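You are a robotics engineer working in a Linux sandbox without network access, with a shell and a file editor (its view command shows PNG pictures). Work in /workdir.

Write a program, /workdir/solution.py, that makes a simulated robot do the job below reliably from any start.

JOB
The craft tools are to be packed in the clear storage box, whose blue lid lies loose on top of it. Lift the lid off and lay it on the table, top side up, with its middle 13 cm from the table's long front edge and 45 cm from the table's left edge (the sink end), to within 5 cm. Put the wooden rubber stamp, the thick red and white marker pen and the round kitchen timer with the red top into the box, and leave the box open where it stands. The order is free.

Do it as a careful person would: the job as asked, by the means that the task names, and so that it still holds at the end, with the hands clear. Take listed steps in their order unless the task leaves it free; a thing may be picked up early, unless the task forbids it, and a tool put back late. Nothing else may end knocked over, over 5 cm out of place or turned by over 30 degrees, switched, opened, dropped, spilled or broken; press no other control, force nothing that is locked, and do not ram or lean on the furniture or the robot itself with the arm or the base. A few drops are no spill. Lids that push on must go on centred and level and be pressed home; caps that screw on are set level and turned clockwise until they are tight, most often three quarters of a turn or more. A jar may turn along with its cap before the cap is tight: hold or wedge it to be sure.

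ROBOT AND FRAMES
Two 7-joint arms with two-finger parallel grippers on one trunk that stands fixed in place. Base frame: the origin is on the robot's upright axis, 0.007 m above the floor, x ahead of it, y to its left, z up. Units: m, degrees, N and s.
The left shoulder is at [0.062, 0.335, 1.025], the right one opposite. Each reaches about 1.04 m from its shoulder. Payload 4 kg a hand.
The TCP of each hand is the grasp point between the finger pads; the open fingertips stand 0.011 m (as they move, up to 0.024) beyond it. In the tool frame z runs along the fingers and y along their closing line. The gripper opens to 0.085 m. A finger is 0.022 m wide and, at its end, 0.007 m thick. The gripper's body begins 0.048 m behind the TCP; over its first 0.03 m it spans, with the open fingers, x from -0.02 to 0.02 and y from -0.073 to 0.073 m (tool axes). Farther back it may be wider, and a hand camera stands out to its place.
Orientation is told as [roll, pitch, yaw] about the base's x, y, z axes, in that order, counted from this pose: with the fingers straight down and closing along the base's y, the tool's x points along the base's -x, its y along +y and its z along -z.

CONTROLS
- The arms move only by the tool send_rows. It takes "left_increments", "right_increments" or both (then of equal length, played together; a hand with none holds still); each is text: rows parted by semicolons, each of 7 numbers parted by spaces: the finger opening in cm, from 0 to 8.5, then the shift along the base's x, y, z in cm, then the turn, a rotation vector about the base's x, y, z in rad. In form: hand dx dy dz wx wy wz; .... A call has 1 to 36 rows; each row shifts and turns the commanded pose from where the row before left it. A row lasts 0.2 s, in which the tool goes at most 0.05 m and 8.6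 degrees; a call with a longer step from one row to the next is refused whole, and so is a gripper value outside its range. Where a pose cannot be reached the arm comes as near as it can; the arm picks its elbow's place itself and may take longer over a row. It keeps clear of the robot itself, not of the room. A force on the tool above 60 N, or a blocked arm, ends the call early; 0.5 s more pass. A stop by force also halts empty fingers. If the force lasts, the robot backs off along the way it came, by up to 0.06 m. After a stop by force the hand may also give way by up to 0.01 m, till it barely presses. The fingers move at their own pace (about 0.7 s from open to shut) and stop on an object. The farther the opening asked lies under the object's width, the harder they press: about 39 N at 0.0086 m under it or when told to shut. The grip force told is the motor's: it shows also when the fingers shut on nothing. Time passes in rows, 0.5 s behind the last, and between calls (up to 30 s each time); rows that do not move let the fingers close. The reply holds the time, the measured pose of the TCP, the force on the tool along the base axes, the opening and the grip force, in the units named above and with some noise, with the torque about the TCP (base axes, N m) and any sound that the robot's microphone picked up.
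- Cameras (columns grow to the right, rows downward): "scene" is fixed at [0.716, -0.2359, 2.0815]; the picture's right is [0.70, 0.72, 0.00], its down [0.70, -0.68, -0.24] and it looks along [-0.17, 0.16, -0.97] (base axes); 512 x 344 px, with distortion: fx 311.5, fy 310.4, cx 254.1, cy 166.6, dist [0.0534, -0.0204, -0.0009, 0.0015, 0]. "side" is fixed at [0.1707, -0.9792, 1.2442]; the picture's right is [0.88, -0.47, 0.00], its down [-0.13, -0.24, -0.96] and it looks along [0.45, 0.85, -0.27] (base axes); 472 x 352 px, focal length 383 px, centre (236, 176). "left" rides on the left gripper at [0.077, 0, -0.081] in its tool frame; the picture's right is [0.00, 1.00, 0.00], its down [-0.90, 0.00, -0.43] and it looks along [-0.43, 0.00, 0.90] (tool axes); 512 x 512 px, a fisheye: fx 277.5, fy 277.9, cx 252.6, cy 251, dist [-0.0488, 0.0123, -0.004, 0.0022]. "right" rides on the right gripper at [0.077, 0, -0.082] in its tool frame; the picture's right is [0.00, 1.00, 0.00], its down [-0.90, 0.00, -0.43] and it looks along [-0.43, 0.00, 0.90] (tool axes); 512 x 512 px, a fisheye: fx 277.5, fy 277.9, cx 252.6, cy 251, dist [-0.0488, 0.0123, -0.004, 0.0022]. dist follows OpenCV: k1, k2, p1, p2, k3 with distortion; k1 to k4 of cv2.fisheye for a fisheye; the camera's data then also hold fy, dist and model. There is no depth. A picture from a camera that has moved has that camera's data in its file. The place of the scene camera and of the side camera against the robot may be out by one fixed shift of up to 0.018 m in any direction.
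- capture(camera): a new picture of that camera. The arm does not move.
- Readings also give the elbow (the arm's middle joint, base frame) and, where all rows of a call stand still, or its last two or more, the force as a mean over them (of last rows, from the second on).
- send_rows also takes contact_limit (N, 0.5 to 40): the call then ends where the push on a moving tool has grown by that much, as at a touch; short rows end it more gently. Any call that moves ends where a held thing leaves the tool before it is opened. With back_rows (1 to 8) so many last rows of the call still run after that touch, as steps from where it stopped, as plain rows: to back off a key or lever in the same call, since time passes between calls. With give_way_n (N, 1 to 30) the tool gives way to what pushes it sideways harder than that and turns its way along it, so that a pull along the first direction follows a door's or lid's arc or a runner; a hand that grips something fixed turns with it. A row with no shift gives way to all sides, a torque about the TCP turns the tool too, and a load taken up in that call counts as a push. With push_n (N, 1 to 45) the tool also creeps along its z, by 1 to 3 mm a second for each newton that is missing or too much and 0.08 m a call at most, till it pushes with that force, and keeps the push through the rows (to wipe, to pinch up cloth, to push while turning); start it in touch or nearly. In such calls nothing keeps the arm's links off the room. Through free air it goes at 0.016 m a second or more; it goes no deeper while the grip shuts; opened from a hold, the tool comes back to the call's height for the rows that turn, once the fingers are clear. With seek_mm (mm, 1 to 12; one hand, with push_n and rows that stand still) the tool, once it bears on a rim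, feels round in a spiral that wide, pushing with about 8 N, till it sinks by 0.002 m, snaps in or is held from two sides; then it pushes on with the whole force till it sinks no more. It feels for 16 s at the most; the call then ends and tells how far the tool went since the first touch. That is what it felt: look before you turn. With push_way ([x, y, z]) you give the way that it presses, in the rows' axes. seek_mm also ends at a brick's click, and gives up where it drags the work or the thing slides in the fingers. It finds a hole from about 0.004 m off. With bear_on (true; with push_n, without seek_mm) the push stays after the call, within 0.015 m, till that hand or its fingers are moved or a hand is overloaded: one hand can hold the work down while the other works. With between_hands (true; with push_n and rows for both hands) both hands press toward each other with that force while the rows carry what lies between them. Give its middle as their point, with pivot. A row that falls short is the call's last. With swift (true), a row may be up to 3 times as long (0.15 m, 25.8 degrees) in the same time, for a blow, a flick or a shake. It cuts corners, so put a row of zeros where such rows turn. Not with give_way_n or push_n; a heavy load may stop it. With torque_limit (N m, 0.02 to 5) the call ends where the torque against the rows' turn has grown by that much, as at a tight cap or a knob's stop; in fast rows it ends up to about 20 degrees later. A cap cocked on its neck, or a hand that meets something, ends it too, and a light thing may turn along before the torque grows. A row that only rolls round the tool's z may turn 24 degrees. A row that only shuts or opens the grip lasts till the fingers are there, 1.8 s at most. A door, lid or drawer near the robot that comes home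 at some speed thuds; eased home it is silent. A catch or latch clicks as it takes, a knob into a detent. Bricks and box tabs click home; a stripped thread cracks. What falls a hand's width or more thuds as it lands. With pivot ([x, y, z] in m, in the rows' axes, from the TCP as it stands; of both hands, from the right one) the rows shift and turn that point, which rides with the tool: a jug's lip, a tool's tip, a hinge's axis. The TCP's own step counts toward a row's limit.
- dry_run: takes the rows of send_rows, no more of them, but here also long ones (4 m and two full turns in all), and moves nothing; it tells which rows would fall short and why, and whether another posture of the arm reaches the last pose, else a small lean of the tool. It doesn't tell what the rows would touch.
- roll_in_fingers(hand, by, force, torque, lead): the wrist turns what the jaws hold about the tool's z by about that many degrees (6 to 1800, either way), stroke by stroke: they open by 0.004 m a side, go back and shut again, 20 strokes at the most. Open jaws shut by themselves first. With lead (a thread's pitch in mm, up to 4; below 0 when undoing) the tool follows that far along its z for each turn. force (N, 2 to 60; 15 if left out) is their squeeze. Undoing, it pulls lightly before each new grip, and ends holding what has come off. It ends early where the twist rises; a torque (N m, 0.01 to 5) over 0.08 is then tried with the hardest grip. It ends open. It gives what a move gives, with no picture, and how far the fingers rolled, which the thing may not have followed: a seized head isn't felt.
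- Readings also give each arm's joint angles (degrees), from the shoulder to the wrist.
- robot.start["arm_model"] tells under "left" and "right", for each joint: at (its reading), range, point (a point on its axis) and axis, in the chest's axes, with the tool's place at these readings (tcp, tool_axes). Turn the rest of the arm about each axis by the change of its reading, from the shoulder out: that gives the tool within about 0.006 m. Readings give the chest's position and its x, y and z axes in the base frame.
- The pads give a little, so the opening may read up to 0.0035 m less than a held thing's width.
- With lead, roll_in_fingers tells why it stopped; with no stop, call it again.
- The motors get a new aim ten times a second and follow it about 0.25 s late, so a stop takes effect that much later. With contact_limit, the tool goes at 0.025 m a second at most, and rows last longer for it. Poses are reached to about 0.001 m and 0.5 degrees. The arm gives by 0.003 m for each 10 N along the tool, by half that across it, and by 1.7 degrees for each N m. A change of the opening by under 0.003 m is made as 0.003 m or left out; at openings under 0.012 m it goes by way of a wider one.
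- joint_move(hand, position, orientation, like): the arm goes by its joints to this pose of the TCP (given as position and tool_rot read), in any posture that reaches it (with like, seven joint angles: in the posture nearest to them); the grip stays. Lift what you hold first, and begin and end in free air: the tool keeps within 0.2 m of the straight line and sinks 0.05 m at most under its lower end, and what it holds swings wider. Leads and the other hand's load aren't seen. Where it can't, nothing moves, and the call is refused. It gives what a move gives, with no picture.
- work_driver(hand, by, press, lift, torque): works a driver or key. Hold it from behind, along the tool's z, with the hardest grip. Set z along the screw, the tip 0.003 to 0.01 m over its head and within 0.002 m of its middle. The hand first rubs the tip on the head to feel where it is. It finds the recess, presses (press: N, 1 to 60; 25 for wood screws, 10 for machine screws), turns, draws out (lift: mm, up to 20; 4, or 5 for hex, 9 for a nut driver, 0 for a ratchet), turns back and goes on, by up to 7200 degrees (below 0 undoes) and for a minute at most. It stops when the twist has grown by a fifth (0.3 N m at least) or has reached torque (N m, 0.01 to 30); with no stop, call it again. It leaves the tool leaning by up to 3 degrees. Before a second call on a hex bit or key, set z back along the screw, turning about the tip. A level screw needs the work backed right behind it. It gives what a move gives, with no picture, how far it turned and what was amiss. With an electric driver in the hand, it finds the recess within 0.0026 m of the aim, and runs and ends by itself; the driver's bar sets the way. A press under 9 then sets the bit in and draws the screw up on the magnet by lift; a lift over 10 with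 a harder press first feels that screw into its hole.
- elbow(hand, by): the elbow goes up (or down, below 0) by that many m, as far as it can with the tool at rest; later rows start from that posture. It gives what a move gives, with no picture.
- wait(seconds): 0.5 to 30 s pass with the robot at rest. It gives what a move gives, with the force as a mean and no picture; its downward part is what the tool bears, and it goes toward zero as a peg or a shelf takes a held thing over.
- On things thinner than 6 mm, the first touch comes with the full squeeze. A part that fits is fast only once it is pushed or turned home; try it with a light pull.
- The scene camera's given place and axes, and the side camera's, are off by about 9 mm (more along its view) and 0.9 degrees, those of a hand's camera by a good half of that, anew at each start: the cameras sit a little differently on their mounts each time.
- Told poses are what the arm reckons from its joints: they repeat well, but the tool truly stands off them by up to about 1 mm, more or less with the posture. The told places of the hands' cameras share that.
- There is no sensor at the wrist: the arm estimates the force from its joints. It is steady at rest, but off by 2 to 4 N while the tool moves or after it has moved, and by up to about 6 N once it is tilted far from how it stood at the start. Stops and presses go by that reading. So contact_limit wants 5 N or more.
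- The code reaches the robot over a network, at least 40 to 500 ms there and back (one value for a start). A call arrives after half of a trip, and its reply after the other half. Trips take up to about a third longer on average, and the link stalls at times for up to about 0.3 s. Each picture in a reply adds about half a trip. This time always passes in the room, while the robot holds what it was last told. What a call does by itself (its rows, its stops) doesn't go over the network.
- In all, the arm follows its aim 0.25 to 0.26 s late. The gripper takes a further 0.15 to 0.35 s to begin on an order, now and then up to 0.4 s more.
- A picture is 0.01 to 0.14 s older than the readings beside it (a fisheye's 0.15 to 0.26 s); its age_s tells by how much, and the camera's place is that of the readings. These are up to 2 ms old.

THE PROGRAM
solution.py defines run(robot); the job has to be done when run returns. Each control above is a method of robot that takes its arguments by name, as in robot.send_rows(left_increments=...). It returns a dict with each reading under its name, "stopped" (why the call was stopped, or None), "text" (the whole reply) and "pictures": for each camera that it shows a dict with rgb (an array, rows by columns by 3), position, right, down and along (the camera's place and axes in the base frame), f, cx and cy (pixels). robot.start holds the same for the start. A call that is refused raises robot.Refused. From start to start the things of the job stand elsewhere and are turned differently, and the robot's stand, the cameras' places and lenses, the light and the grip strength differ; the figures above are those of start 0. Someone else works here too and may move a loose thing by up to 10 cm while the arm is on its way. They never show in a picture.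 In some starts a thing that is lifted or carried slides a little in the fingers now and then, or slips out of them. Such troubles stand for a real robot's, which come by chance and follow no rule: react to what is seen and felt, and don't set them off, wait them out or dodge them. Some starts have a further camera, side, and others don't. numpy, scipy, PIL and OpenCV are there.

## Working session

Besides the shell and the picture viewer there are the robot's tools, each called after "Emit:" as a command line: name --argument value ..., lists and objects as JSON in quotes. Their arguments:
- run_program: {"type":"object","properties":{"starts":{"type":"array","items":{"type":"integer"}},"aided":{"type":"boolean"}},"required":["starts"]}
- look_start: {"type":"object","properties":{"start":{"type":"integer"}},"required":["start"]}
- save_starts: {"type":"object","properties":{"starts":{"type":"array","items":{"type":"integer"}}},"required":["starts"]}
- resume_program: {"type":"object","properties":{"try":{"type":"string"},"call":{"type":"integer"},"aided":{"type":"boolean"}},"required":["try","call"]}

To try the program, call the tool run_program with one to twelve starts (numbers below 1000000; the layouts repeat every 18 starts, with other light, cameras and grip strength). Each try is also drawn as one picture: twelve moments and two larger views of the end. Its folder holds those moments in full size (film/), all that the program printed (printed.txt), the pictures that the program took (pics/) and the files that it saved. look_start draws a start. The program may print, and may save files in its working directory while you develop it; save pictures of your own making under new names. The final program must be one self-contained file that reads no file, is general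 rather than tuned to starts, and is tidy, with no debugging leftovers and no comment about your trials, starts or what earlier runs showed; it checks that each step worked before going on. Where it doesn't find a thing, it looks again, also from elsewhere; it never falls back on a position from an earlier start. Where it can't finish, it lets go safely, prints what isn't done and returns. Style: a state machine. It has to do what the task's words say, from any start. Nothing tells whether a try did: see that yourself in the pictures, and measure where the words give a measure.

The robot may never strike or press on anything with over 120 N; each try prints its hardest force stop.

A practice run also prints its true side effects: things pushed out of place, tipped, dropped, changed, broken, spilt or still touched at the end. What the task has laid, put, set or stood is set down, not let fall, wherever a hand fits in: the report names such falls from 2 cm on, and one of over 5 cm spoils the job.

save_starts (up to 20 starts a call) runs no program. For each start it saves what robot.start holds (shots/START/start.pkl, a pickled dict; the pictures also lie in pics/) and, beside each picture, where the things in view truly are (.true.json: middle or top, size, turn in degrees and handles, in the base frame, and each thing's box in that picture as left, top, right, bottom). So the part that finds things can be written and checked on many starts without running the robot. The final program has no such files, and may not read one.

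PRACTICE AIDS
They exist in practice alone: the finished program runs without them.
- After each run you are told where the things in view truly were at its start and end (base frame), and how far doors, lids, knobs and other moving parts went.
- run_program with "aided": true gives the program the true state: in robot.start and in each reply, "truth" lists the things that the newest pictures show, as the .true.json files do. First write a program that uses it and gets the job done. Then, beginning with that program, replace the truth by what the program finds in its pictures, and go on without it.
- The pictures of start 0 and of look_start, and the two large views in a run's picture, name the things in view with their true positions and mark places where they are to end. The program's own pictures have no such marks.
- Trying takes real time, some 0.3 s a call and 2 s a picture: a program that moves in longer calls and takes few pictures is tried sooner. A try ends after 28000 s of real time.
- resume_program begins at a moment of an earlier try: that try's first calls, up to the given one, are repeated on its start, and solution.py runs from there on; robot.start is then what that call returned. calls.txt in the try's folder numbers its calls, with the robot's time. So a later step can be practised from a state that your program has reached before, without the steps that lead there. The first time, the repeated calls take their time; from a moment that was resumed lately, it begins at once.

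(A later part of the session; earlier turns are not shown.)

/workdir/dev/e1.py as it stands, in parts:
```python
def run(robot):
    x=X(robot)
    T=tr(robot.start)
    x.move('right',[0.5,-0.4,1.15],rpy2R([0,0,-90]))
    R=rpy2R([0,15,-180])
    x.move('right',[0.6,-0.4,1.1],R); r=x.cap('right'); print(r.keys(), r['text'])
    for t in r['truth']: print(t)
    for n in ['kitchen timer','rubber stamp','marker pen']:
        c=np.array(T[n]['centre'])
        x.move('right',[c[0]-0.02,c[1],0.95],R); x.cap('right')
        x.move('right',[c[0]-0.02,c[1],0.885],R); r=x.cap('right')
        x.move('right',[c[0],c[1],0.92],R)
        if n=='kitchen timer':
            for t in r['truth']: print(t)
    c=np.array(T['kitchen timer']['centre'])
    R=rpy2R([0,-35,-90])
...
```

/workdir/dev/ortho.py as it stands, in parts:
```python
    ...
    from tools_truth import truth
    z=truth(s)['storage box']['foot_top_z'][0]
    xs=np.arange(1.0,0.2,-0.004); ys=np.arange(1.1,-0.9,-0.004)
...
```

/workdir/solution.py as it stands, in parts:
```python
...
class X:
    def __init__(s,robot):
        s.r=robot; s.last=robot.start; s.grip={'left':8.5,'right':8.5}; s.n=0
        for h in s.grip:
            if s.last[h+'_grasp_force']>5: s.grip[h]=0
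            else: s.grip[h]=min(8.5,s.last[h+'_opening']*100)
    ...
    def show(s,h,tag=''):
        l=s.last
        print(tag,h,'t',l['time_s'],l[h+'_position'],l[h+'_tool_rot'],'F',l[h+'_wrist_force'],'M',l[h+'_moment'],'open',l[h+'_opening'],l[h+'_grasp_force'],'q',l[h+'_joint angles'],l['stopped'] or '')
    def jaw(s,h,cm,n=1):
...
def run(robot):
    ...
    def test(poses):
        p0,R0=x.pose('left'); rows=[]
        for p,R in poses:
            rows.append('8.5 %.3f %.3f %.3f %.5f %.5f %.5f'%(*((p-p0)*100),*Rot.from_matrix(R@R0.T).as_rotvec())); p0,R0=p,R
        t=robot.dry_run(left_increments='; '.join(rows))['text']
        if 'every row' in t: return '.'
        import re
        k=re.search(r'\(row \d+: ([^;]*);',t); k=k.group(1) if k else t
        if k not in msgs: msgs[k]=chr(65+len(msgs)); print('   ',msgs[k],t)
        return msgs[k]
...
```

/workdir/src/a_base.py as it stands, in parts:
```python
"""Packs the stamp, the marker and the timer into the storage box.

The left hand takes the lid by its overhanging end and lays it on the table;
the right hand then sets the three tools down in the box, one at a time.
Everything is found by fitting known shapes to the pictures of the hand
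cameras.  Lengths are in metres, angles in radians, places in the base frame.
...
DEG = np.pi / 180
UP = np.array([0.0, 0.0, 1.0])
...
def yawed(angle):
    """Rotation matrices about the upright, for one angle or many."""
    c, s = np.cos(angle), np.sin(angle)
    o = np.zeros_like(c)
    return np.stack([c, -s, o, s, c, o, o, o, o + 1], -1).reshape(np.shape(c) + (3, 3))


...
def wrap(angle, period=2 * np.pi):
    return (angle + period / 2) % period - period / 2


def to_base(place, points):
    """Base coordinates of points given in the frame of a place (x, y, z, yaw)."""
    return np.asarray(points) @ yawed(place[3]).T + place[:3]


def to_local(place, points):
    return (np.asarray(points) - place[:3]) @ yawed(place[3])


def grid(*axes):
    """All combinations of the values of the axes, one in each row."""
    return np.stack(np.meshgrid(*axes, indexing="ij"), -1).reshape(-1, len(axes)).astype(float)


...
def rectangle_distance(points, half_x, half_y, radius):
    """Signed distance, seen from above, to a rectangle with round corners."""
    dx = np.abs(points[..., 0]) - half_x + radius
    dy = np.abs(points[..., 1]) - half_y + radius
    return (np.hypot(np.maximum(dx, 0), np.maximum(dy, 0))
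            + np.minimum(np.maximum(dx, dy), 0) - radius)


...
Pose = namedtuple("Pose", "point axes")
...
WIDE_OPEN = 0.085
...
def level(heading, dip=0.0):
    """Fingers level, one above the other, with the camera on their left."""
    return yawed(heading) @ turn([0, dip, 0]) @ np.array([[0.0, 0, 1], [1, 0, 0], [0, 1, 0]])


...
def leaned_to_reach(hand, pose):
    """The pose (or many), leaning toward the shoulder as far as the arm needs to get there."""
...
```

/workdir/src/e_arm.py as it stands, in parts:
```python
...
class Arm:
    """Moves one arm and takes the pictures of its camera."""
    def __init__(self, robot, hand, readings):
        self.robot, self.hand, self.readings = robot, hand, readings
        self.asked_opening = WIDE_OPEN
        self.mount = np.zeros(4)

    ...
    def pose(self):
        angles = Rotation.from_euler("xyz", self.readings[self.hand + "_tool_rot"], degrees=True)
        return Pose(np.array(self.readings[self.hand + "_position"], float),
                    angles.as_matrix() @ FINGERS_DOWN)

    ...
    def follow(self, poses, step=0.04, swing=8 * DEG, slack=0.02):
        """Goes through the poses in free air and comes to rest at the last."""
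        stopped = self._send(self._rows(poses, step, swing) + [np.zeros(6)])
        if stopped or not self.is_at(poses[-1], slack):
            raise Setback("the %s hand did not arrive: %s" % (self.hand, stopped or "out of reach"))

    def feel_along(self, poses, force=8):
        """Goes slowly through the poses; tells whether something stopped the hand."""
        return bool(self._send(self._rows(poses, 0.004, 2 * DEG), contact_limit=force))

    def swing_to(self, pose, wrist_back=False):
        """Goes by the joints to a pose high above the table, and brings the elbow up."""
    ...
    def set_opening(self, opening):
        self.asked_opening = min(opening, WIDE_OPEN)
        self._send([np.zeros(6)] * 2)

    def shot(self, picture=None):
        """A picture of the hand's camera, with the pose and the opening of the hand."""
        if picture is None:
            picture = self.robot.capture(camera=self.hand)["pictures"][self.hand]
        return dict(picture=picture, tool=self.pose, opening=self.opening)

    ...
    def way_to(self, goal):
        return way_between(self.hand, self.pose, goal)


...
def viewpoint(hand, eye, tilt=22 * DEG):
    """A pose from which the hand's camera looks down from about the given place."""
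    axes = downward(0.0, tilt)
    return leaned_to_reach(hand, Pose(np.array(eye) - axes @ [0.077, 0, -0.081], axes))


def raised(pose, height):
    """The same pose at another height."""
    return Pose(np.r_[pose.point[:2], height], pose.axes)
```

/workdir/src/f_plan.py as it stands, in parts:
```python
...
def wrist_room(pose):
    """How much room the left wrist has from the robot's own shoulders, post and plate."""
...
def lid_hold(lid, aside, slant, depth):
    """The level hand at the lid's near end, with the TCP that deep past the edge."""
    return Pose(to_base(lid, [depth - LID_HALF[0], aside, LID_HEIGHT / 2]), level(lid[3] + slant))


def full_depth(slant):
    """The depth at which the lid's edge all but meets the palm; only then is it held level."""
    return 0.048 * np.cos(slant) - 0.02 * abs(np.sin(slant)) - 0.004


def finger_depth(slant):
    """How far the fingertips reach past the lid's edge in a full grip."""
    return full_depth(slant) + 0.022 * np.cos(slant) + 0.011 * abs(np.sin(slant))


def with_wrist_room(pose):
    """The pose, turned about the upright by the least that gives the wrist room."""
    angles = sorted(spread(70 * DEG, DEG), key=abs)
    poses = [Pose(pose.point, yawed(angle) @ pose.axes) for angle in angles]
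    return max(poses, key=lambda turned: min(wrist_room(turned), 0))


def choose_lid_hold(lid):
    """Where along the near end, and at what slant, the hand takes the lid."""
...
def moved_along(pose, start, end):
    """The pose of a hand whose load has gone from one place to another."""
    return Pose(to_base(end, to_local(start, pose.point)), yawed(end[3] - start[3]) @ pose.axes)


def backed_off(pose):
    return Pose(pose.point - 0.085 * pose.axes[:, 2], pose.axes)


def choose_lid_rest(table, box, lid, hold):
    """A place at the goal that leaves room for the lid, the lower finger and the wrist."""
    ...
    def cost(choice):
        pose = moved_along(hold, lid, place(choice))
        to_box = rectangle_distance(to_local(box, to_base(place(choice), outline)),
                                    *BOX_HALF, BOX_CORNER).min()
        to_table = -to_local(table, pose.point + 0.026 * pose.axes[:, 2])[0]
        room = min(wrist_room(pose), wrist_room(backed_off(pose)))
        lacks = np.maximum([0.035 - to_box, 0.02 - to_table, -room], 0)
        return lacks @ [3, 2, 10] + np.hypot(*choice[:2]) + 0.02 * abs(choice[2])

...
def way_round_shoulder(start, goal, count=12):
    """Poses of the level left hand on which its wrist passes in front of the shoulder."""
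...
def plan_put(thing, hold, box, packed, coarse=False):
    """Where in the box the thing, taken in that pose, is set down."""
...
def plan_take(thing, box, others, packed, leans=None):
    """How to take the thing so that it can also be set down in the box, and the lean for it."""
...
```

View /tmp/a.png

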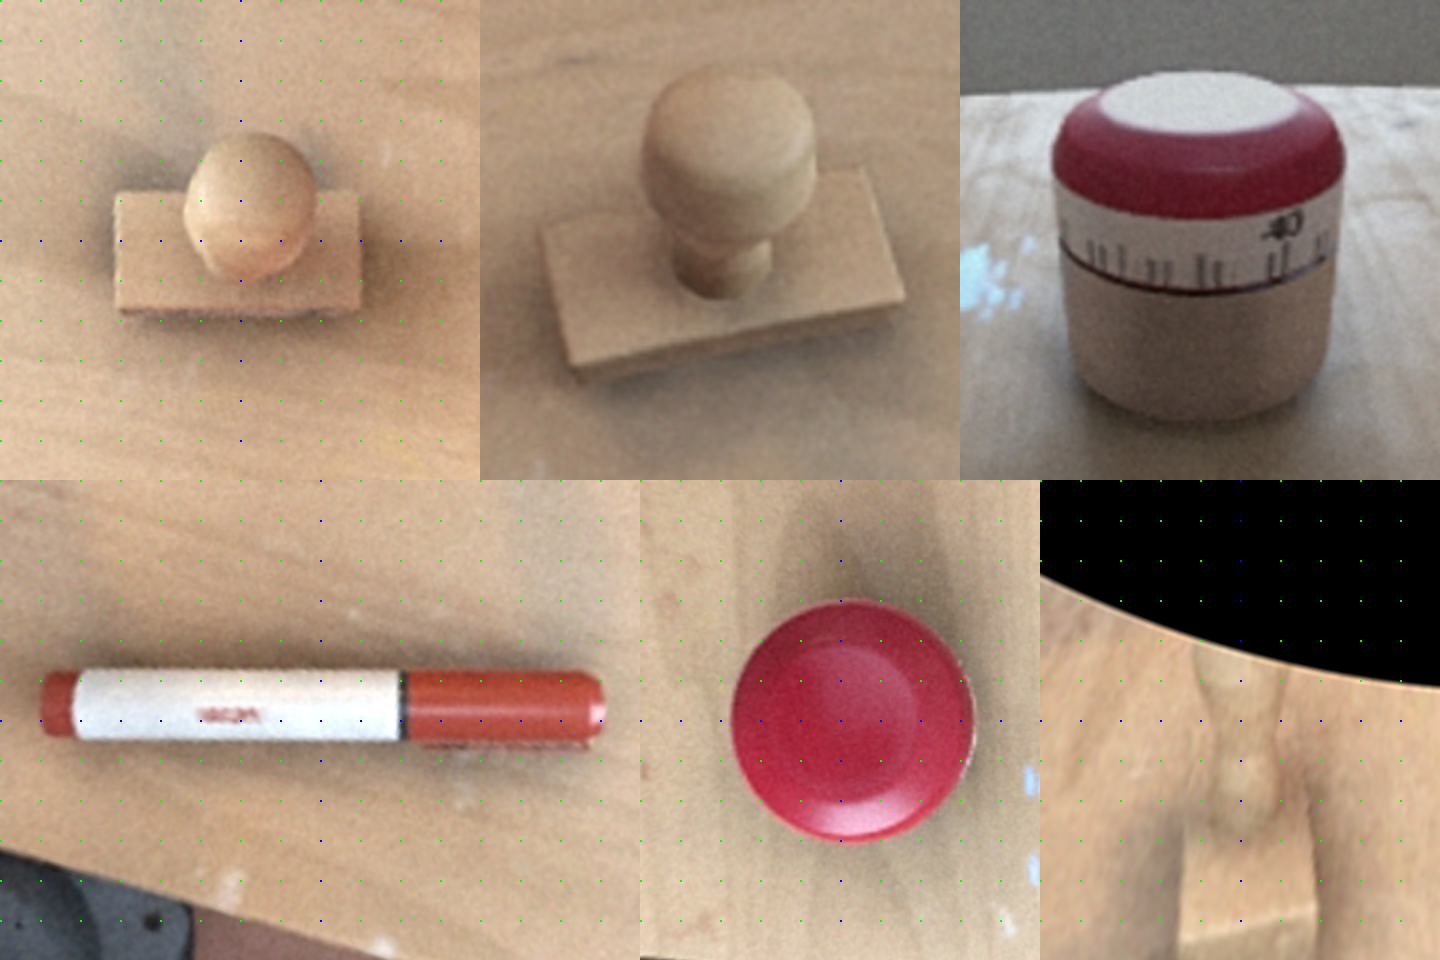

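```bash
cd /workdir && cat > src/c_sizes.py <<'E'
# --------------------------------------------------- the things of the job

# Lid: x along its length.  Box: y along its length.  Both from their underside.
LID_HALF, LID_CORNER, LID_HEIGHT = np.array([0.200, 0.145]), 0.045, 0.0235
BOX_HALF, BOX_CORNER, BOX_HEIGHT = np.array([0.1405, 0.1955]), 0.042, 0.242
BOX_WALL_INSET = [0.036, 0.011]
BOX_FLOOR_HALF = np.array([0.055, 0.095])
BOX_FILLING = 0.04

# Table: from its front left corner, x away from the robot, y to the left.
LID_GOAL = np.array([0.13, -0.45, 0.0])

TRAVEL_HEIGHT = BOX_HEIGHT + 0.095
NEAR_HEIGHT = 0.085
RELEASE_GAP = 0.018


E
cat > dev/job1.py <<'E'
import pickle
Rest=namedtuple('Rest','grip width opening tip_height any_way balls')
RESTS={'kitchen timer':Rest(np.array([0,0,0.024]),0.062,0.085,0.010,True,np.array([[0,0,0.018,0.034],[0,0,0.038,0.034]])),
'rubber stamp':Rest(np.array([0,0,0.064]),0.026,0.065,0.040,True,np.array([[-0.018,0,0.01,0.02],[0.018,0,0.01,0.02],[0,0,0.04,0.013],[0,0,0.064,0.015]])),
'marker pen':Rest(np.array([0,0,0.009]),0.018,0.05,0.002,False,np.array([[x,0,0.009,0.012] for x in np.linspace(-0.058,0.058,9)]))}
class Thing:
    def __init__(s,name,place): s.name=name; s.place=place; s.rest=RESTS[name]
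    def balls(s): return np.c_[to_base(s.place,s.rest.balls[:,:3]),s.rest.balls[:,3]]
class Spy:
    def __init__(s,r): s.r=r; s.start=r.start; s.Refused=r.Refused; s.T={}; s.read=dict(r.start); s.log=[]; s.note(r.start); s.tag='start'; s.n=0
    def note(s,rep):
        for t in rep.get('truth',[]): s.T[t['name']]=t
    def __getattr__(s,name):
        def call(**kw):
            rep=getattr(s.r,name)(**kw); s.n+=1; s.note(rep); s.read.update(rep)
            if name=='capture':
                c=kw['camera']; s.log.append(dict(tag=s.tag,camera=c,picture=rep['pictures'][c],truth=rep.get('truth'),read={k:v for k,v in s.read.items() if k.startswith(c)}))
            elif name!='dry_run':
                h=kw.get('hand') or ('left' if 'left_increments' in kw else 'right')
                t={t['name']:t for t in rep.get('truth',[])}.get(getattr(s,'watch',''),{})
                print(s.n,s.tag,h[0],rep['time_s'],rep[h+'_position'],'F',rep[h+'_wrist_force'],rep[h+'_opening'],rep[h+'_grasp_force'],t.get('centre'),t.get('yaw'),t.get('tilt'),(rep['stopped'] or '')[:90],[ (k,v) for k,v in rep.items() if 'sound' in k or 'heard' in k or 'micro' in k] or '')
            return rep
        return call
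    def place(s,n):
        t=s.T[n]; y=t['yaw']*DEG
        if n=='storage box': y+=np.pi/2
        return np.array([*t['centre'][:2],t['foot_top_z'][0],wrap(y,np.pi)])
def run(robot):
    r=Spy(robot)
    try: job(r)
    except (Setback,robot.Refused) as e: print('FAIL',e)
    finally:
        pickle.dump(dict(log=r.log,start=r.start),open('log.pkl','wb')); print(' '*2500)
def job(r):
    rd=dict(r.start); L=Arm(r,'left',rd); R=Arm(r,'right',rd)
    lid=r.place('box lid'); box=r.place('storage box'); r.watch='box lid'
    r.tag='R1'; R.swing_to(viewpoint('right',[lid[0]-0.17,lid[1]-0.25,1.33])); R.shot()
    r.tag='R2'; R.follow(R.way_to(viewpoint('right',[lid[0]+0.04,-0.5,1.22]))); R.shot()
    r.tag='L1'; L.swing_to(viewpoint('left',[lid[0]-0.17,lid[1]+0.22,1.33])); L.shot()
    r.tag='L2'; L.follow(L.way_to(viewpoint('left',[lid[0]+0.05,lid[1]+0.40,1.28]))); L.shot()
    r.tag='L3'; L.follow(L.way_to(viewpoint('left',[lid[0]-0.12,0.72,1.28]))); L.shot()
    r.tag='L4'; L.follow(L.way_to(viewpoint('left',[lid[0]-0.20,lid[1]+0.0,1.33]))); L.shot()
    leaf=r.T.get('wooden table leaf'); print('leaf',leaf)
    if leaf is None: leaf=dict(top=[box[0],0.1,box[2]],yaw=-90)
    table=np.array([*leaf['top'],wrap((leaf['yaw']+90)*DEG,np.pi)]); table[:3]=to_base(table,[-0.15,0.83,0])
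    lid=r.place('box lid'); box=r.place('storage box')
    aside,slant=choose_lid_hold(lid); print('hold',aside,slant/DEG)
    pre=with_wrist_room(lid_hold(lid,aside,slant,-0.033))
    r.tag='pre'; L.swing_to(raised(pre,1.19),True); L.follow([raised(pre,pre.point[2]+0.07)]); L.shot()
    L.asked_opening=0.06; L.follow([pre]); r.tag='edge'; L.shot()
    lid=r.place('box lid'); box=r.place('storage box')
    over=LID_HALF[0]-BOX_HALF[0]+to_local(lid,box[:3])[0]; lack=finger_depth(slant)+0.008-over; print('overhang',over,lack)
    H=lambda *ds:[with_wrist_room(lid_hold(lid,aside,slant,d)) for d in ds]
    if lack>0:
        r.tag='draw'; L.follow(H(-0.015,0.002),0.012); L.set_opening(0); L.follow(H(0.002-lack/2,0.002-lack),0.008); L.set_opening(0.06); L.shot(); lid=r.place('box lid')
    r.tag='grip'; L.follow(H(0.005,full_depth(slant)/2+.003,full_depth(slant)),0.01); L.set_opening(0); hold=L.pose
    rest=choose_lid_rest(table,box,lid,hold); print('rest',rest,to_local(table,rest[:3]),(rest[3]-table[3])/DEG)
    end=moved_along(hold,lid,rest); hz=hold.point[2]+0.085
    r.tag='lift'; L.follow([raised(hold,hz)],0.012); L.shot()
    r.tag='carry'; L.follow(way_round_shoulder(L.pose,raised(end,hz)),0.025,5*DEG)
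    L.follow([raised(end,end.point[2]+0.05)],0.025); L.shot()
    r.tag='lay'; L.feel_along([raised(end,end.point[2]+0.001)],10); L.set_opening(0.06); L.follow([backed_off(L.pose)],0.015)
    b=L.pose; hd=np.arctan2(b.axes[1,2],b.axes[0,2])
    L.follow([raised(b,table[2]+0.12),Pose(np.r_[b.point[:2],table[2]+0.3],level(hd,45*DEG))]); r.tag='laid'; L.shot()
    box=r.place('storage box')
    r.tag='B1'; R.follow(R.way_to(viewpoint('right',[box[0]-0.08,box[1]-0.1,1.3]))); R.shot()
    r.tag='B2'; R.follow(R.way_to(viewpoint('right',[box[0]-0.02,box[1]-0.32,1.23]))); R.shot()
    todo=list(RESTS); packed=[]
    for attempt in range(6):
        if not todo: break
        th={n:Thing(n,r.place(n)) for n in todo}
        plans={n:plan_take(th[n],box,[th[m] for m in todo if m!=n],packed) for n in todo}
        n=min(todo,key=lambda n:(-min(plans[n][0].room,0.02),todo.index(n))); take,lean=plans[n]; r.watch=n
        print('take',n,lean/DEG,take.room,take.cost,r.T[n])
        others=[th[m] for m in todo if m!=n]
        R.asked_opening=WIDE_OPEN
        r.tag='high '+n; R.follow(R.way_to(take.high)); R.shot()
        if np.linalg.norm(r.place(n)[:2]-th[n].place[:2])>0.005: print('MOVED high'); continue
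        r.tag='near '+n; R.follow(R.way_to(take.near)); R.shot()
        if np.linalg.norm(r.place(n)[:2]-th[n].place[:2])>0.005: print('MOVED near'); R.follow(R.way_to(take.high)); continue
        R.set_opening(th[n].rest.opening)
        r.tag='down '+n; R.feel_along([take.end]); R.set_opening(0); hold=R.pose
        put=plan_put(th[n],hold,box,packed); print('put',put.room,put.cost,to_local(box,put.end.point))
        try:
            r.tag='lift '+n; R.follow([take.near],0.02); R.shot(); R.follow(R.way_to(take.high),0.03)
            r.tag='carry '+n; R.follow(R.way_to(put.high),0.03); R.shot(); R.follow(R.way_to(put.near)+[raised(put.end,put.end.point[2]+0.025)],0.03)
            r.tag='put '+n; R.feel_along([raised(put.end,put.end.point[2]-0.04)]); at=R.pose
            R.set_opening(th[n].rest.width+RELEASE_GAP); R.follow([put.near],0.02); r.tag='done '+n; R.shot(); R.follow(R.way_to(put.high))
        except Setback as e:
            print('SETBACK',e); r.tag='lost '+n; R.shot(); R.follow([leaned_to_reach('right',raised(R.pose,box[2]+TRAVEL_HEIGHT))]); R.set_opening(WIDE_OPEN); R.shot(); r.capture(camera='scene'); print(r.T[n])
        p=r.place(n)
        if rectangle_distance(to_local(box,p[:3]),*BOX_HALF,0)<-0.03: todo.remove(n); packed.append(Thing(n,p))
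    R.asked_opening=WIDE_OPEN
    r.tag='end'; R.follow(R.way_to(viewpoint('right',[box[0]-0.02,box[1]-0.05,1.25]))); R.shot()
    print('todo',todo)
E
cat src/a_base.py src/b_view.py src/c_sizes.py > solution.py; cat > /tmp/rr.py <<'E'
def rounded_rectangle(half_x, half_y, radius, spacing=0.008):
    """Points, tangents and outward normals round a level rectangle with round corners."""
    points, normals = [], []
    for quarter in range(4):
        out, along = ((half_x, half_y), (half_y, half_x))[quarter % 2]
        side = np.arange(radius - along, along - radius, spacing)
        arc = yawed(np.arange(0, np.pi / 2, spacing / radius))[..., 0]
        corner = [out - radius, along - radius, 0] + radius * arc
        axes = yawed(quarter * np.pi / 2).T
        points.append(np.vstack([grid([out], side, [0]), corner]) @ axes)
        normals.append(np.vstack([grid([1], 0 * side, [0]), arc]) @ axes)
    normals = np.vstack(normals)
    return np.vstack(points), np.cross(UP, normals), normals


E
cat /tmp/rr.py src/e_arm.py src/f_plan.py dev/job1.py >> solution.py; python3 -c "import solution"
```

```text
(no output)
```

Emit:
run_program --starts '[0,14]' --aided true

```text
start 0: the program ran to its end; ended at 71 s after 22 calls; force stops 0; side effects: blank box lid is still touched; picture: runs/008_start0/film.png
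truly, at the start (base frame, m): box lid middle [0.617, 0.035, 1.026], turned 3.0 degrees; kitchen timer middle [0.672, -0.531, 0.789], turned -29.0 degrees; storage box middle [0.637, 0.036, 0.893], turned -87.0 degrees; rubber stamp middle [0.657, -0.308, 0.811], turned 103.0 degrees; marker pen middle [0.544, -0.3, 0.781], turned -71.0 degrees
truly, at the end (base frame, m): box lid middle [0.649, 0.468, 1.109], turned -5.0 degrees; wooden table leaf top [0.613, 0.104, 0.772], turned -87.0 degrees; kitchen timer middle [0.672, -0.531, 0.789], turned -29.0 degrees; storage box middle [0.637, 0.036, 0.893], turned -87.0 degrees; rubber stamp middle [0.657, -0.308, 0.811], turned 103.0 degrees; marker pen middle [0.544, -0.3, 0.781], turned -71.0 degrees; dial middle [0.672, -0.531, 0.82], turned to 0.0 degrees (shut 0.0, open 355.0); small squeegee middle [0.839, -0.379, 0.775], turned 97.0 degrees; stir stick middle [0.861, -0.518, 0.773], turned 10.0 degrees; stir stick middle [0.863, -0.463, 0.773], turned -3.0 degrees; board sponge middle [0.882, -0.627, 0.788]
truly, parts that move: dial turns from 0 (shut) to 355 (open) degrees: 0 at the start, 0 to 0 on the way, 0 at the end

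start 14: the program ran to its end; ended at 66 s after 28 calls; force stops 0; side effects: blank box lid is still touched; picture: runs/008_start14/film.png
truly, at the start (base frame, m): box lid middle [0.682, 0.158, 1.04], turned 179.0 degrees; wooden table leaf top [0.648, 0.136, 0.786], turned -88.0 degrees; kitchen timer middle [0.679, -0.239, 0.803], turned -14.0 degrees; storage box middle [0.662, 0.158, 0.907], turned 89.0 degrees; rubber stamp middle [0.546, -0.25, 0.825], turned -113.0 degrees; marker pen middle [0.571, -0.43, 0.795], turned -8.0 degrees
truly, at the end (base frame, m): box lid middle [0.589, 0.539, 1.03], turned 172.0 degrees; wooden table leaf top [0.648, 0.136, 0.786], turned -88.0 degrees; kitchen timer middle [0.679, -0.239, 0.803], turned -14.0 degrees; storage box middle [0.662, 0.158, 0.907], turned 89.0 degrees; rubber stamp middle [0.546, -0.25, 0.825], turned -113.0 degrees; marker pen middle [0.571, -0.43, 0.795], turned -8.0 degrees; dial middle [0.679, -0.239, 0.834], turned to 0.0 degrees (shut 0.0, open 355.0); stir stick middle [0.888, -0.49, 0.787], turned 9.0 degrees; stir stick middle [0.891, -0.435, 0.787], turned -4.0 degrees; board sponge middle [0.907, -0.599, 0.802]; small squeegee middle [0.867, -0.35, 0.789], turned 96.0 degrees; small squeegee middle [0.942, -0.353, 0.789], turned 84.0 degrees
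truly, parts that move: dial turns from 0 (shut) to 355 (open) degrees: 0 at the start, 0 to 0 on the way, 0 at the end
```

```bash
cd /workdir; ls runs/008_start0; tail -n 9 runs/008_start0/printed.txt | cut -c1-230;  tail -n 16 runs/008_start14/printed.txt | cut -c1-230
```

```text
calls.txt
film
film.png
log.pkl
pics
printed.txt
solution.py
16 pre l 52.0 [0.3839, 0.0232, 1.0261] F [2.3, 0.4, -2.2] 0.0604 0.1 [0.617, 0.035, 1.026] 3.0 0  
overhang 0.07952492665133443 -0.005524926651334416
18 grip l 55.2 [0.4616, 0.0261, 1.0254] F [3.7, -0.6, -2.2] 0.0604 0.0 [0.617, 0.035, 1.026] 3.0 0  
19 grip l 57.3 [0.4611, 0.0263, 1.0274] F [3.1, -0.9, 1.1] 0.0272 29.0 [0.617, 0.035, 1.026] 3.0 0  
rest [ 0.55274847  0.48937482  0.772      -0.08726646] [ 0.11  -0.442  0.   ] -8.0
20 lift l 60.0 [0.4622, 0.026, 1.1105] F [4.1, -1.2, -4.8] 0.0272 29.2 [0.617, 0.034, 1.108] 3.0 0  
22 carry l 70.7 [0.4945, 0.4822, 1.1127] F [4.0, -0.1, -4.1] 0.0272 29.0 [0.649, 0.469, 1.11] -5.0 0  
FAIL the left hand did not arrive: out of reach
                                                                                                                                                                                                                                      
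13 pre l 41.1 [0.4485, 0.1418, 1.1902] F [2.2, 1.6, 0.1] 0.0851 0.0 [0.682, 0.158, 1.04] 179.0 0  
14 pre l 42.4 [0.4486, 0.1421, 1.1094] F [3.2, 1.9, 3.0] 0.0851 0.0 [0.682, 0.158, 1.04] 179.0 0  
16 pre l 43.8 [0.4486, 0.1422, 1.04] F [3.0, 1.9, 3.1] 0.0605 0.0 [0.682, 0.158, 1.04] 179.0 0  
overhang 0.03950304609687215 0.0331727304094981
18 draw l 45.4 [0.4843, 0.1422, 1.0401] F [1.0, 1.5, 2.0] 0.0605 0.0 [0.682, 0.158, 1.04] 179.0 0  
19 draw l 47.2 [0.4842, 0.1421, 1.0401] F [0.8, 1.6, 2.0] 0.0232 22.5 [0.682, 0.158, 1.04] 179.0 0  
20 draw l 49.3 [0.4504, 0.1421, 1.0398] F [3.1, 1.6, 4.2] 0.0232 22.6 [0.648, 0.165, 1.04] -179.0 0  
21 draw l 50.9 [0.4503, 0.1416, 1.0395] F [2.1, 1.8, 2.8] 0.0608 0.1 [0.648, 0.165, 1.04] -179.0 0  
23 grip l 52.8 [0.4903, 0.1426, 1.0391] F [1.4, 2.2, 2.9] 0.0608 0.1 [0.648, 0.165, 1.04] -179.0 0  
24 grip l 54.5 [0.4899, 0.1428, 1.0411] F [0.9, 1.6, 6.2] 0.0264 13.4 [0.648, 0.165, 1.04] -179.0 0  
rest [ 0.59392497  0.53835791  0.786      -0.13962634] [ 0.11  -0.426  0.   ] -10.0
25 lift l 56.9 [0.4901, 0.143, 1.1243] F [1.9, 0.7, -1.6] 0.024 15.7 [0.646, 0.164, 1.079] -179.0 14  
27 carry l 63.6 [0.4337, 0.541, 1.1266] F [3.1, 1.5, -0.1] 0.024 15.7 [0.589, 0.539, 1.076] 173.0 15  
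28 carry l 66.4 [0.4336, 0.5427, 1.081] F [3.6, 3.0, -0.9] 0.024 15.5 [0.589, 0.539, 1.03] 172.0 16  
FAIL the left hand did not arrive: out of reach
                                                                                                                                                                                                                                      
```

```bash
cd /workdir && cat > dev/e4.py <<'E'
def job(r):
    rd=dict(r.start); L=Arm(r.r,'left',rd); R=Arm(r.r,'right',rd)
    def lidT():
        r.note(rd); return r.T['box lid']
    R.swing_to(viewpoint('right',[0.6,-0.5,1.25]))
    lid=r.place('box lid'); home=lid.copy(); home[0]-=0.036
    pre=with_wrist_room(lid_hold(lid,-0.02,0.1,-0.033))
    L.swing_to(raised(pre,1.19),True); L.asked_opening=0.06; L.follow([pre]); L.shot()
    L.follow([with_wrist_room(lid_hold(lid,-0.02,0.3,0.002))],0.012); L.set_opening(0); L.follow([with_wrist_room(lid_hold(home,-0.02,0.3,0.002))],0.008); L.set_opening(0.06)
    for aside,slant,dd,dip in [(-0.06,0,0.003,0),(-0.06,0,-0.022,0),(-0.05,18,0.002,0),(0,30,0.002,0),(-0.08,30,0.002,0),(-0.04,30,-0.008,0),(-0.08,45,0.002,0),(-0.02,45,0.002,0),(-0.09,60,0.002,0),(-0.13,36,0.012,0),(-0.137,0,0.02,0)]:
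        slant*=DEG; lidT(); lid=r.place('box lid'); d=full_depth(slant)+dd
        try:
            L.follow([with_wrist_room(lid_hold(lid,aside,slant,-0.01))],0.02)
            g=lid_hold(lid,aside,slant,d); L.follow([g],0.01); L.set_opening(0); out=[]
            for dz in (0.04,0.08,0.11):
                L.follow([raised(g,g.point[2]+dz)],0.012); t=lidT(); out.append((t['tilt'],round(t['foot_top_z'][0]-lid[2],3)))
            print(aside,round(slant/DEG),round(d,3),out,L.opening,rd['left_grasp_force'],np.round(np.array(t['centre'][:2])-lid[:2],3)); r.r.capture(camera='side')
            L.follow([g],0.01); L.set_opening(0.06); L.follow([with_wrist_room(lid_hold(lid,aside,slant,-0.01))],0.02)
        except Setback as e: print(aside,slant/DEG,e)
E
cat src/a_base.py src/b_view.py src/c_sizes.py /tmp/rr.py src/e_arm.py src/f_plan.py dev/job1.py dev/e4.py | sed "s/print(' '\*2500)/pass/" > solution.py
```

```text
(no output)
```

Emit:
run_program --starts '[14]' --aided true

```text
start 14: the program ran to its end; ended at 196 s after 113 calls; force stops 0; side effects: blank box was pushed out of place; blank box is still touched; blank box lid is still touched; picture: runs/009_start14/film.png
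truly, at the start (base frame, m): box lid middle [0.682, 0.158, 1.04], turned 179.0 degrees; wooden table leaf top [0.648, 0.136, 0.786], turned -88.0 degrees; kitchen timer middle [0.679, -0.239, 0.803], turned -14.0 degrees; storage box middle [0.662, 0.158, 0.907], turned 89.0 degrees; rubber stamp middle [0.546, -0.25, 0.825], turned -113.0 degrees; marker pen middle [0.571, -0.43, 0.795], turned -8.0 degrees
truly, at the end (base frame, m): box lid middle [0.662, 0.155, 1.083], turned -177.0 degrees; wooden table leaf top [0.648, 0.136, 0.786], turned -88.0 degrees; kitchen timer middle [0.679, -0.239, 0.803], turned -14.0 degrees; storage box middle [0.643, 0.141, 0.937], turned 91.0 degrees; rubber stamp middle [0.546, -0.25, 0.825], turned -113.0 degrees; marker pen middle [0.571, -0.43, 0.795], turned -8.0 degrees; plywood blank middle [0.632, 0.143, 0.85], turned 94.0 degrees; plywood blank middle [0.626, 0.134, 0.84], turned 91.0 degrees; plywood blank middle [0.619, 0.126, 0.829], turned 88.0 degrees; dial middle [0.679, -0.239, 0.834], turned to 0.0 degrees (shut 0.0, open 355.0)
truly, parts that move: dial turns from 0 (shut) to 355 (open) degrees: 0 at the start, 0 to 0 on the way, 0 at the end
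-0.06 0 0.047 [(6, np.float64(-0.004)), (13, np.float64(-0.008)), (15, np.float64(0.012))] 0.0259 15.0 [-0.003 -0.001]
-0.06 0 0.022 [(6, np.float64(-0.004)), (9, np.float64(0.017)), (9, np.float64(0.048))] 0.0203 18.9 [-0.003 -0.001]
-0.05 18 0.037 [(6, np.float64(-0.004)), (12, np.float64(-0.008)), (16, np.float64(0.002))] 0.0243 16.0 [-0.004  0.   ]
0 30 0.03 [(6, np.float64(-0.005)), (13, np.float64(-0.01)), (18, np.float64(-0.01))] 0.0227 18.4 [-0.006  0.003]
-0.08 30 0.03 [(5, np.float64(-0.004)), (11, np.float64(-0.009)), (15, np.float64(-0.007))] 0.0216 17.8 [-0.006  0.   ]
-0.04 30 0.02 [(7, np.float64(-0.007)), (12, np.float64(-0.005)), (12, np.float64(0.025))] 0.0221 19.1 [-0.006  0.001]
-0.08 45 0.018 [(6, np.float64(-0.005)), (12, np.float64(-0.009)), (16, np.float64(-0.01))] 0.0237 21.2 [-0.009 -0.001]
-0.02 45 0.018 [(6, np.float64(-0.006)), (13, np.float64(-0.008)), (16, np.float64(-0.008))] 0.0237 18.9 [-0.01   0.006]
-0.09 60 0.005 [(6, np.float64(-0.005)), (12, np.float64(-0.008)), (16, np.float64(-0.008))] 0.024 23.0 [-0.004 -0.006]
-0.13 36 0.035 [(5, np.float64(-0.003)), (11, np.float64(-0.005)), (15, np.float64(-0.007))] 0.0216 22.6 [-0.007 -0.006]
-0.137 0.0 the left hand did not arrive: stopped in row 5 (left hand): the arm was blocked (hand on something outside); the commanded pose is now the measured one
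```

```bash
cd /workdir && python3 - <<'E'
s=open('dev/e4.py').read()
i=s.index("    for aside,slant,dd,dip")
s=s[:i]+'''    for aside,slant,d,op in [(-0.06,0,0.044,0),(-0.06,0,0.036,0),(-0.06,0,0.029,0),(-0.06,0,0.025,0),(-0.06,0,0.021,0),(-0.06,0,0.018,0),(-0.02,10,0.022,0),(-0.04,20,0.022,0),(-0.04,34,0.022,0),(-0.04,34,0.016,0),(-0.06,0,0.022,0.018),(-0.06,0,0.044,0.021),(-0.06,0,0.015,0)]:
        slant*=DEG; lidT(); lid=r.place('box lid')
        try:
            L.follow([with_wrist_room(lid_hold(lid,aside,slant,-0.01))],0.02)
            g=lid_hold(lid,aside,slant,d); L.follow([g],0.01); L.set_opening(op); out=[]
            up=raised(g,g.point[2]+0.18); L.follow([up],0.02); out.append(lidT()['tilt'])
            for k in range(2):
                L.follow([Pose(up.point+[0.08,0.1,0.04],yawed(-0.3)@up.axes),up]*3,0.04); t=lidT(); out.append(t['tilt'])
            print(aside,round(slant/DEG),round(d,3),op,out,L.opening,rd['left_grasp_force'],np.round(np.array(t['centre'][:2])-lid[:2],3),t['yaw']); L.shot()
            L.follow([g],0.02); L.set_opening(0.06); L.follow([with_wrist_room(lid_hold(lid,aside,slant,-0.01))],0.02)
        except Setback as e: print(aside,slant/DEG,e); break
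'''
open('dev/e4.py','w').write(s)
E
cat src/a_base.py src/b_view.py src/c_sizes.py /tmp/rr.py src/e_arm.py src/f_plan.py dev/job1.py dev/e4.py | sed "s/print(' '\*2500)/pass/" > solution.py
```

```text
(no output)
```

Emit:
run_program --starts '[14]' --aided true

```text
start 14: the program ran to its end; ended at 158 s after 56 calls; force stops 0; side effects: blank box lid is still touched; picture: runs/010_start14/film.png
truly, at the start (base frame, m): box lid middle [0.682, 0.158, 1.04], turned 179.0 degrees; wooden table leaf top [0.648, 0.136, 0.786], turned -88.0 degrees; kitchen timer middle [0.679, -0.239, 0.803], turned -14.0 degrees; storage box middle [0.662, 0.158, 0.907], turned 89.0 degrees; rubber stamp middle [0.546, -0.25, 0.825], turned -113.0 degrees; marker pen middle [0.571, -0.43, 0.795], turned -8.0 degrees
truly, at the end (base frame, m): box lid middle [0.672, 0.152, 1.054], turned 179.0 degrees; kitchen timer middle [0.679, -0.239, 0.803], turned -14.0 degrees; storage box middle [0.661, 0.158, 0.907], turned 88.0 degrees; rubber stamp middle [0.546, -0.25, 0.825], turned -113.0 degrees; marker pen middle [0.571, -0.43, 0.795], turned -8.0 degrees; plywood blank middle [0.669, 0.165, 0.82], turned 91.0 degrees; plywood blank middle [0.665, 0.158, 0.808], turned 88.0 degrees; plywood blank middle [0.66, 0.15, 0.796], turned 85.0 degrees; dial middle [0.679, -0.239, 0.834], turned to 0.0 degrees (shut 0.0, open 355.0)
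truly, parts that move: dial turns from 0 (shut) to 355 (open) degrees: 0 at the start, 0 to 0 on the way, 0 at the end
-0.06 0 0.044 0 [15, 15, 15] 0.0243 15.1 [-0.004 -0.003] 179.0
-0.06 0 0.036 0 [17, 16, 17] 0.0216 17.4 [-0.002 -0.003] 178.0
-0.06 0 0.029 0 [17, 18, 18] 0.0203 19.7 [-0.006 -0.004] 177.0
-0.06 0 0.025 0 [10, 18, 18] 0.0203 19.5 [-0.008 -0.01 ] 174.0
-0.06 0 0.021 0 [30, 29, 29] 0.0216 23.3 [-0.009 -0.009] 171.0
-0.06 0.0 the left hand did not arrive: out of reach
```

```bash
cd /workdir && python3 - <<'E'
s=open('src/f_plan.py').read()
s=s.replace("""        room = min(wrist_room(pose), wrist_room(backed_off(pose)))
        lacks = np.maximum([0.035 - to_box,""","""        room = min(map(wrist_room, (pose, backed_off(pose), shifted(pose, 0.14 * UP))))
        lacks = np.maximum([0.02 - to_box,""")
s=s.replace('''def with_wrist_room(pose):''','''def lid_sag(slant):
    """How far the lid's far end can sag, till its panel rests on the lower fingertip."""
    return 2 * LID_HALF[0] * np.sin(np.arctan2(0.02, finger_depth(slant)))


def with_wrist_room(pose):''')
s=s.replace("""    return Pose(pose.point - 0.085 * pose.axes[:, 2], pose.axes)""","""    return shifted(pose, -0.085 * pose.axes[:, 2])""")
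open('src/f_plan.py','w').write(s)
s=open('src/e_arm.py').read()
s+='''def shifted(pose, shift):
    return Pose(pose.point + shift, pose.axes)


'''
open('src/e_arm.py','w').write(s)
s=open('dev/job1.py').read()
s=s.replace("hz=hold.point[2]+0.085","hz=hold.point[2]+lid_sag(slant)+0.035")
s=s.replace("""    r.tag='carry'; L.follow(way_round_shoulder(L.pose,raised(end,hz)),0.025,5*DEG)
    L.follow([raised(end,end.point[2]+0.05)],0.025); L.shot()""","""    wide=shifted(end,[0,0.035,0.21])
    r.tag='carry'; L.follow(way_round_shoulder(L.pose,raised(wide,hz)),0.03,5*DEG)
    L.follow([wide,shifted(end,0.14*UP)],0.025); L.shot(); L.follow([shifted(end,0.04*UP)],0.01)""")
s=s.replace("b=L.pose; hd","b=shifted(L.pose,[0,0.08,0]); hd").replace("raised(b,table[2]+0.12)","raised(b,table[2]+0.09)")
open('dev/job1.py','w').write(s)
E
cat src/a_base.py src/b_view.py src/c_sizes.py /tmp/rr.py src/e_arm.py src/f_plan.py dev/job1.py > solution.py
```

```text
(no output)
```

Emit:
run_program --starts '[0,14,15,16]' --aided true

```text
start 0: the program ran to its end; ended at 224 s after 90 calls; force stops 0; side effects: none; picture: runs/011_start0/film.png
truly, at the start (base frame, m): box lid middle [0.617, 0.035, 1.026], turned 3.0 degrees; kitchen timer middle [0.672, -0.531, 0.789], turned -29.0 degrees; storage box middle [0.637, 0.036, 0.893], turned -87.0 degrees; rubber stamp middle [0.657, -0.308, 0.811], turned 103.0 degrees; marker pen middle [0.544, -0.3, 0.781], turned -71.0 degrees
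truly, at the end (base frame, m): box lid middle [0.552, 0.481, 0.784], turned -11.0 degrees; kitchen timer middle [0.642, -0.043, 0.829], turned 50.0 degrees; storage box middle [0.637, 0.036, 0.893], turned -87.0 degrees; rubber stamp middle [0.633, 0.096, 0.851], turned 143.0 degrees; marker pen middle [0.638, 0.035, 0.821], turned 29.0 degrees; dial middle [0.642, -0.043, 0.86], turned to 0.1 degrees (shut 0.0, open 355.0); plywood blank middle [0.629, 0.027, 0.806], turned -84.0 degrees; plywood blank middle [0.633, 0.035, 0.794], turned -87.0 degrees; plywood blank middle [0.636, 0.044, 0.782], turned -90.0 degrees
truly, parts that move: dial turns from 0 (shut) to 355 (open) degrees: 0 at the start, 0 to 0.1 on the way, 0.1 at the end

start 14: the program ran to its end; ended at 196 s after 95 calls; force stops 0; side effects: none; picture: runs/011_start14/film.png
truly, at the start (base frame, m): box lid middle [0.682, 0.158, 1.04], turned 179.0 degrees; wooden table leaf top [0.648, 0.136, 0.786], turned -88.0 degrees; kitchen timer middle [0.679, -0.239, 0.803], turned -14.0 degrees; storage box middle [0.662, 0.158, 0.907], turned 89.0 degrees; rubber stamp middle [0.546, -0.25, 0.825], turned -113.0 degrees; marker pen middle [0.571, -0.43, 0.795], turned -8.0 degrees
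truly, at the end (base frame, m): box lid middle [0.599, 0.539, 0.798], turned 168.0 degrees; kitchen timer middle [0.661, 0.092, 0.843], turned 24.0 degrees; storage box middle [0.662, 0.158, 0.907], turned 89.0 degrees; rubber stamp middle [0.645, 0.18, 0.865], turned 128.0 degrees; marker pen middle [0.622, 0.139, 0.835], turned -8.0 degrees; dial middle [0.661, 0.092, 0.874], turned to 0.1 degrees (shut 0.0, open 355.0); plywood blank middle [0.671, 0.166, 0.82], turned 92.0 degrees; plywood blank middle [0.667, 0.158, 0.808], turned 89.0 degrees; plywood blank middle [0.662, 0.15, 0.796], turned 86.0 degrees
truly, parts that move: dial turns from 0 (shut) to 355 (open) degrees: 0 at the start, 0 to 0.1 on the way, 0.1 at the end

start 15: the program ran to its end; ended at 36 s after 13 calls; force stops 0; side effects: none; picture: runs/011_start15/film.png
truly, at the start (base frame, m): box lid middle [0.441, 0.1, 1.038], turned 4.0 degrees; kitchen timer middle [0.61, -0.399, 0.801], turned -110.0 degrees; storage box middle [0.461, 0.101, 0.905], turned -86.0 degrees; rubber stamp middle [0.605, -0.165, 0.823], turned 78.0 degrees; marker pen middle [0.413, -0.371, 0.793], turned -91.0 degrees; plywood blank middle [0.454, 0.093, 0.818], turned -83.0 degrees; plywood blank middle [0.457, 0.101, 0.806], turned -86.0 degrees; plywood blank middle [0.461, 0.109, 0.794], turned -89.0 degrees
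truly, at the end (base frame, m): box lid middle [0.441, 0.1, 1.038], turned 4.0 degrees; wooden table leaf top [0.464, 0.154, 0.784], turned -85.0 degrees; kitchen timer middle [0.61, -0.399, 0.801], turned -110.0 degrees; storage box middle [0.461, 0.101, 0.905], turned -86.0 degrees; rubber stamp middle [0.605, -0.165, 0.823], turned 78.0 degrees; marker pen middle [0.413, -0.371, 0.793], turned -91.0 degrees; dial middle [0.61, -0.399, 0.832], turned to 0.0 degrees (shut 0.0, open 355.0); stir stick middle [0.731, -0.461, 0.785], turned 12.0 degrees
truly, parts that move: dial turns from 0 (shut) to 355 (open) degrees: 0 at the start, 0 to 0 on the way, 0 at the end

start 16: the program ran to its end; ended at 198 s after 90 calls; force stops 0; side effects: none; picture: runs/011_start16/film.png
truly, at the start (base frame, m): box lid middle [0.61, 0.105, 1.031], turned 7.0 degrees; kitchen timer middle [0.731, -0.139, 0.795], turned -9.0 degrees; storage box middle [0.63, 0.108, 0.899], turned -83.0 degrees; rubber stamp middle [0.517, -0.171, 0.817], turned 78.0 degrees; marker pen middle [0.748, -0.298, 0.787], turned 69.0 degrees
truly, at the end (base frame, m): box lid middle [0.516, 0.558, 0.789], turned -3.0 degrees; wooden table leaf top [0.602, 0.175, 0.778], turned -83.0 degrees; kitchen timer middle [0.638, 0.029, 0.835], turned -168.0 degrees; storage box middle [0.63, 0.108, 0.899], turned -83.0 degrees; rubber stamp middle [0.642, 0.172, 0.857], turned 118.0 degrees; marker pen middle [0.587, 0.143, 0.827], turned 108.0 degrees; dial middle [0.638, 0.029, 0.865], turned to 0.0 degrees (shut 0.0, open 355.0); plywood blank middle [0.623, 0.099, 0.812], turned -80.0 degrees; plywood blank middle [0.626, 0.107, 0.8], turned -83.0 degrees;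 plywood blank middle [0.629, 0.116, 0.788], turned -86.0 degrees
truly, parts that move: dial turns from 0 (shut) to 355 (open) degrees: 0 at the start, 0 to 0 on the way, 0 at the end
```

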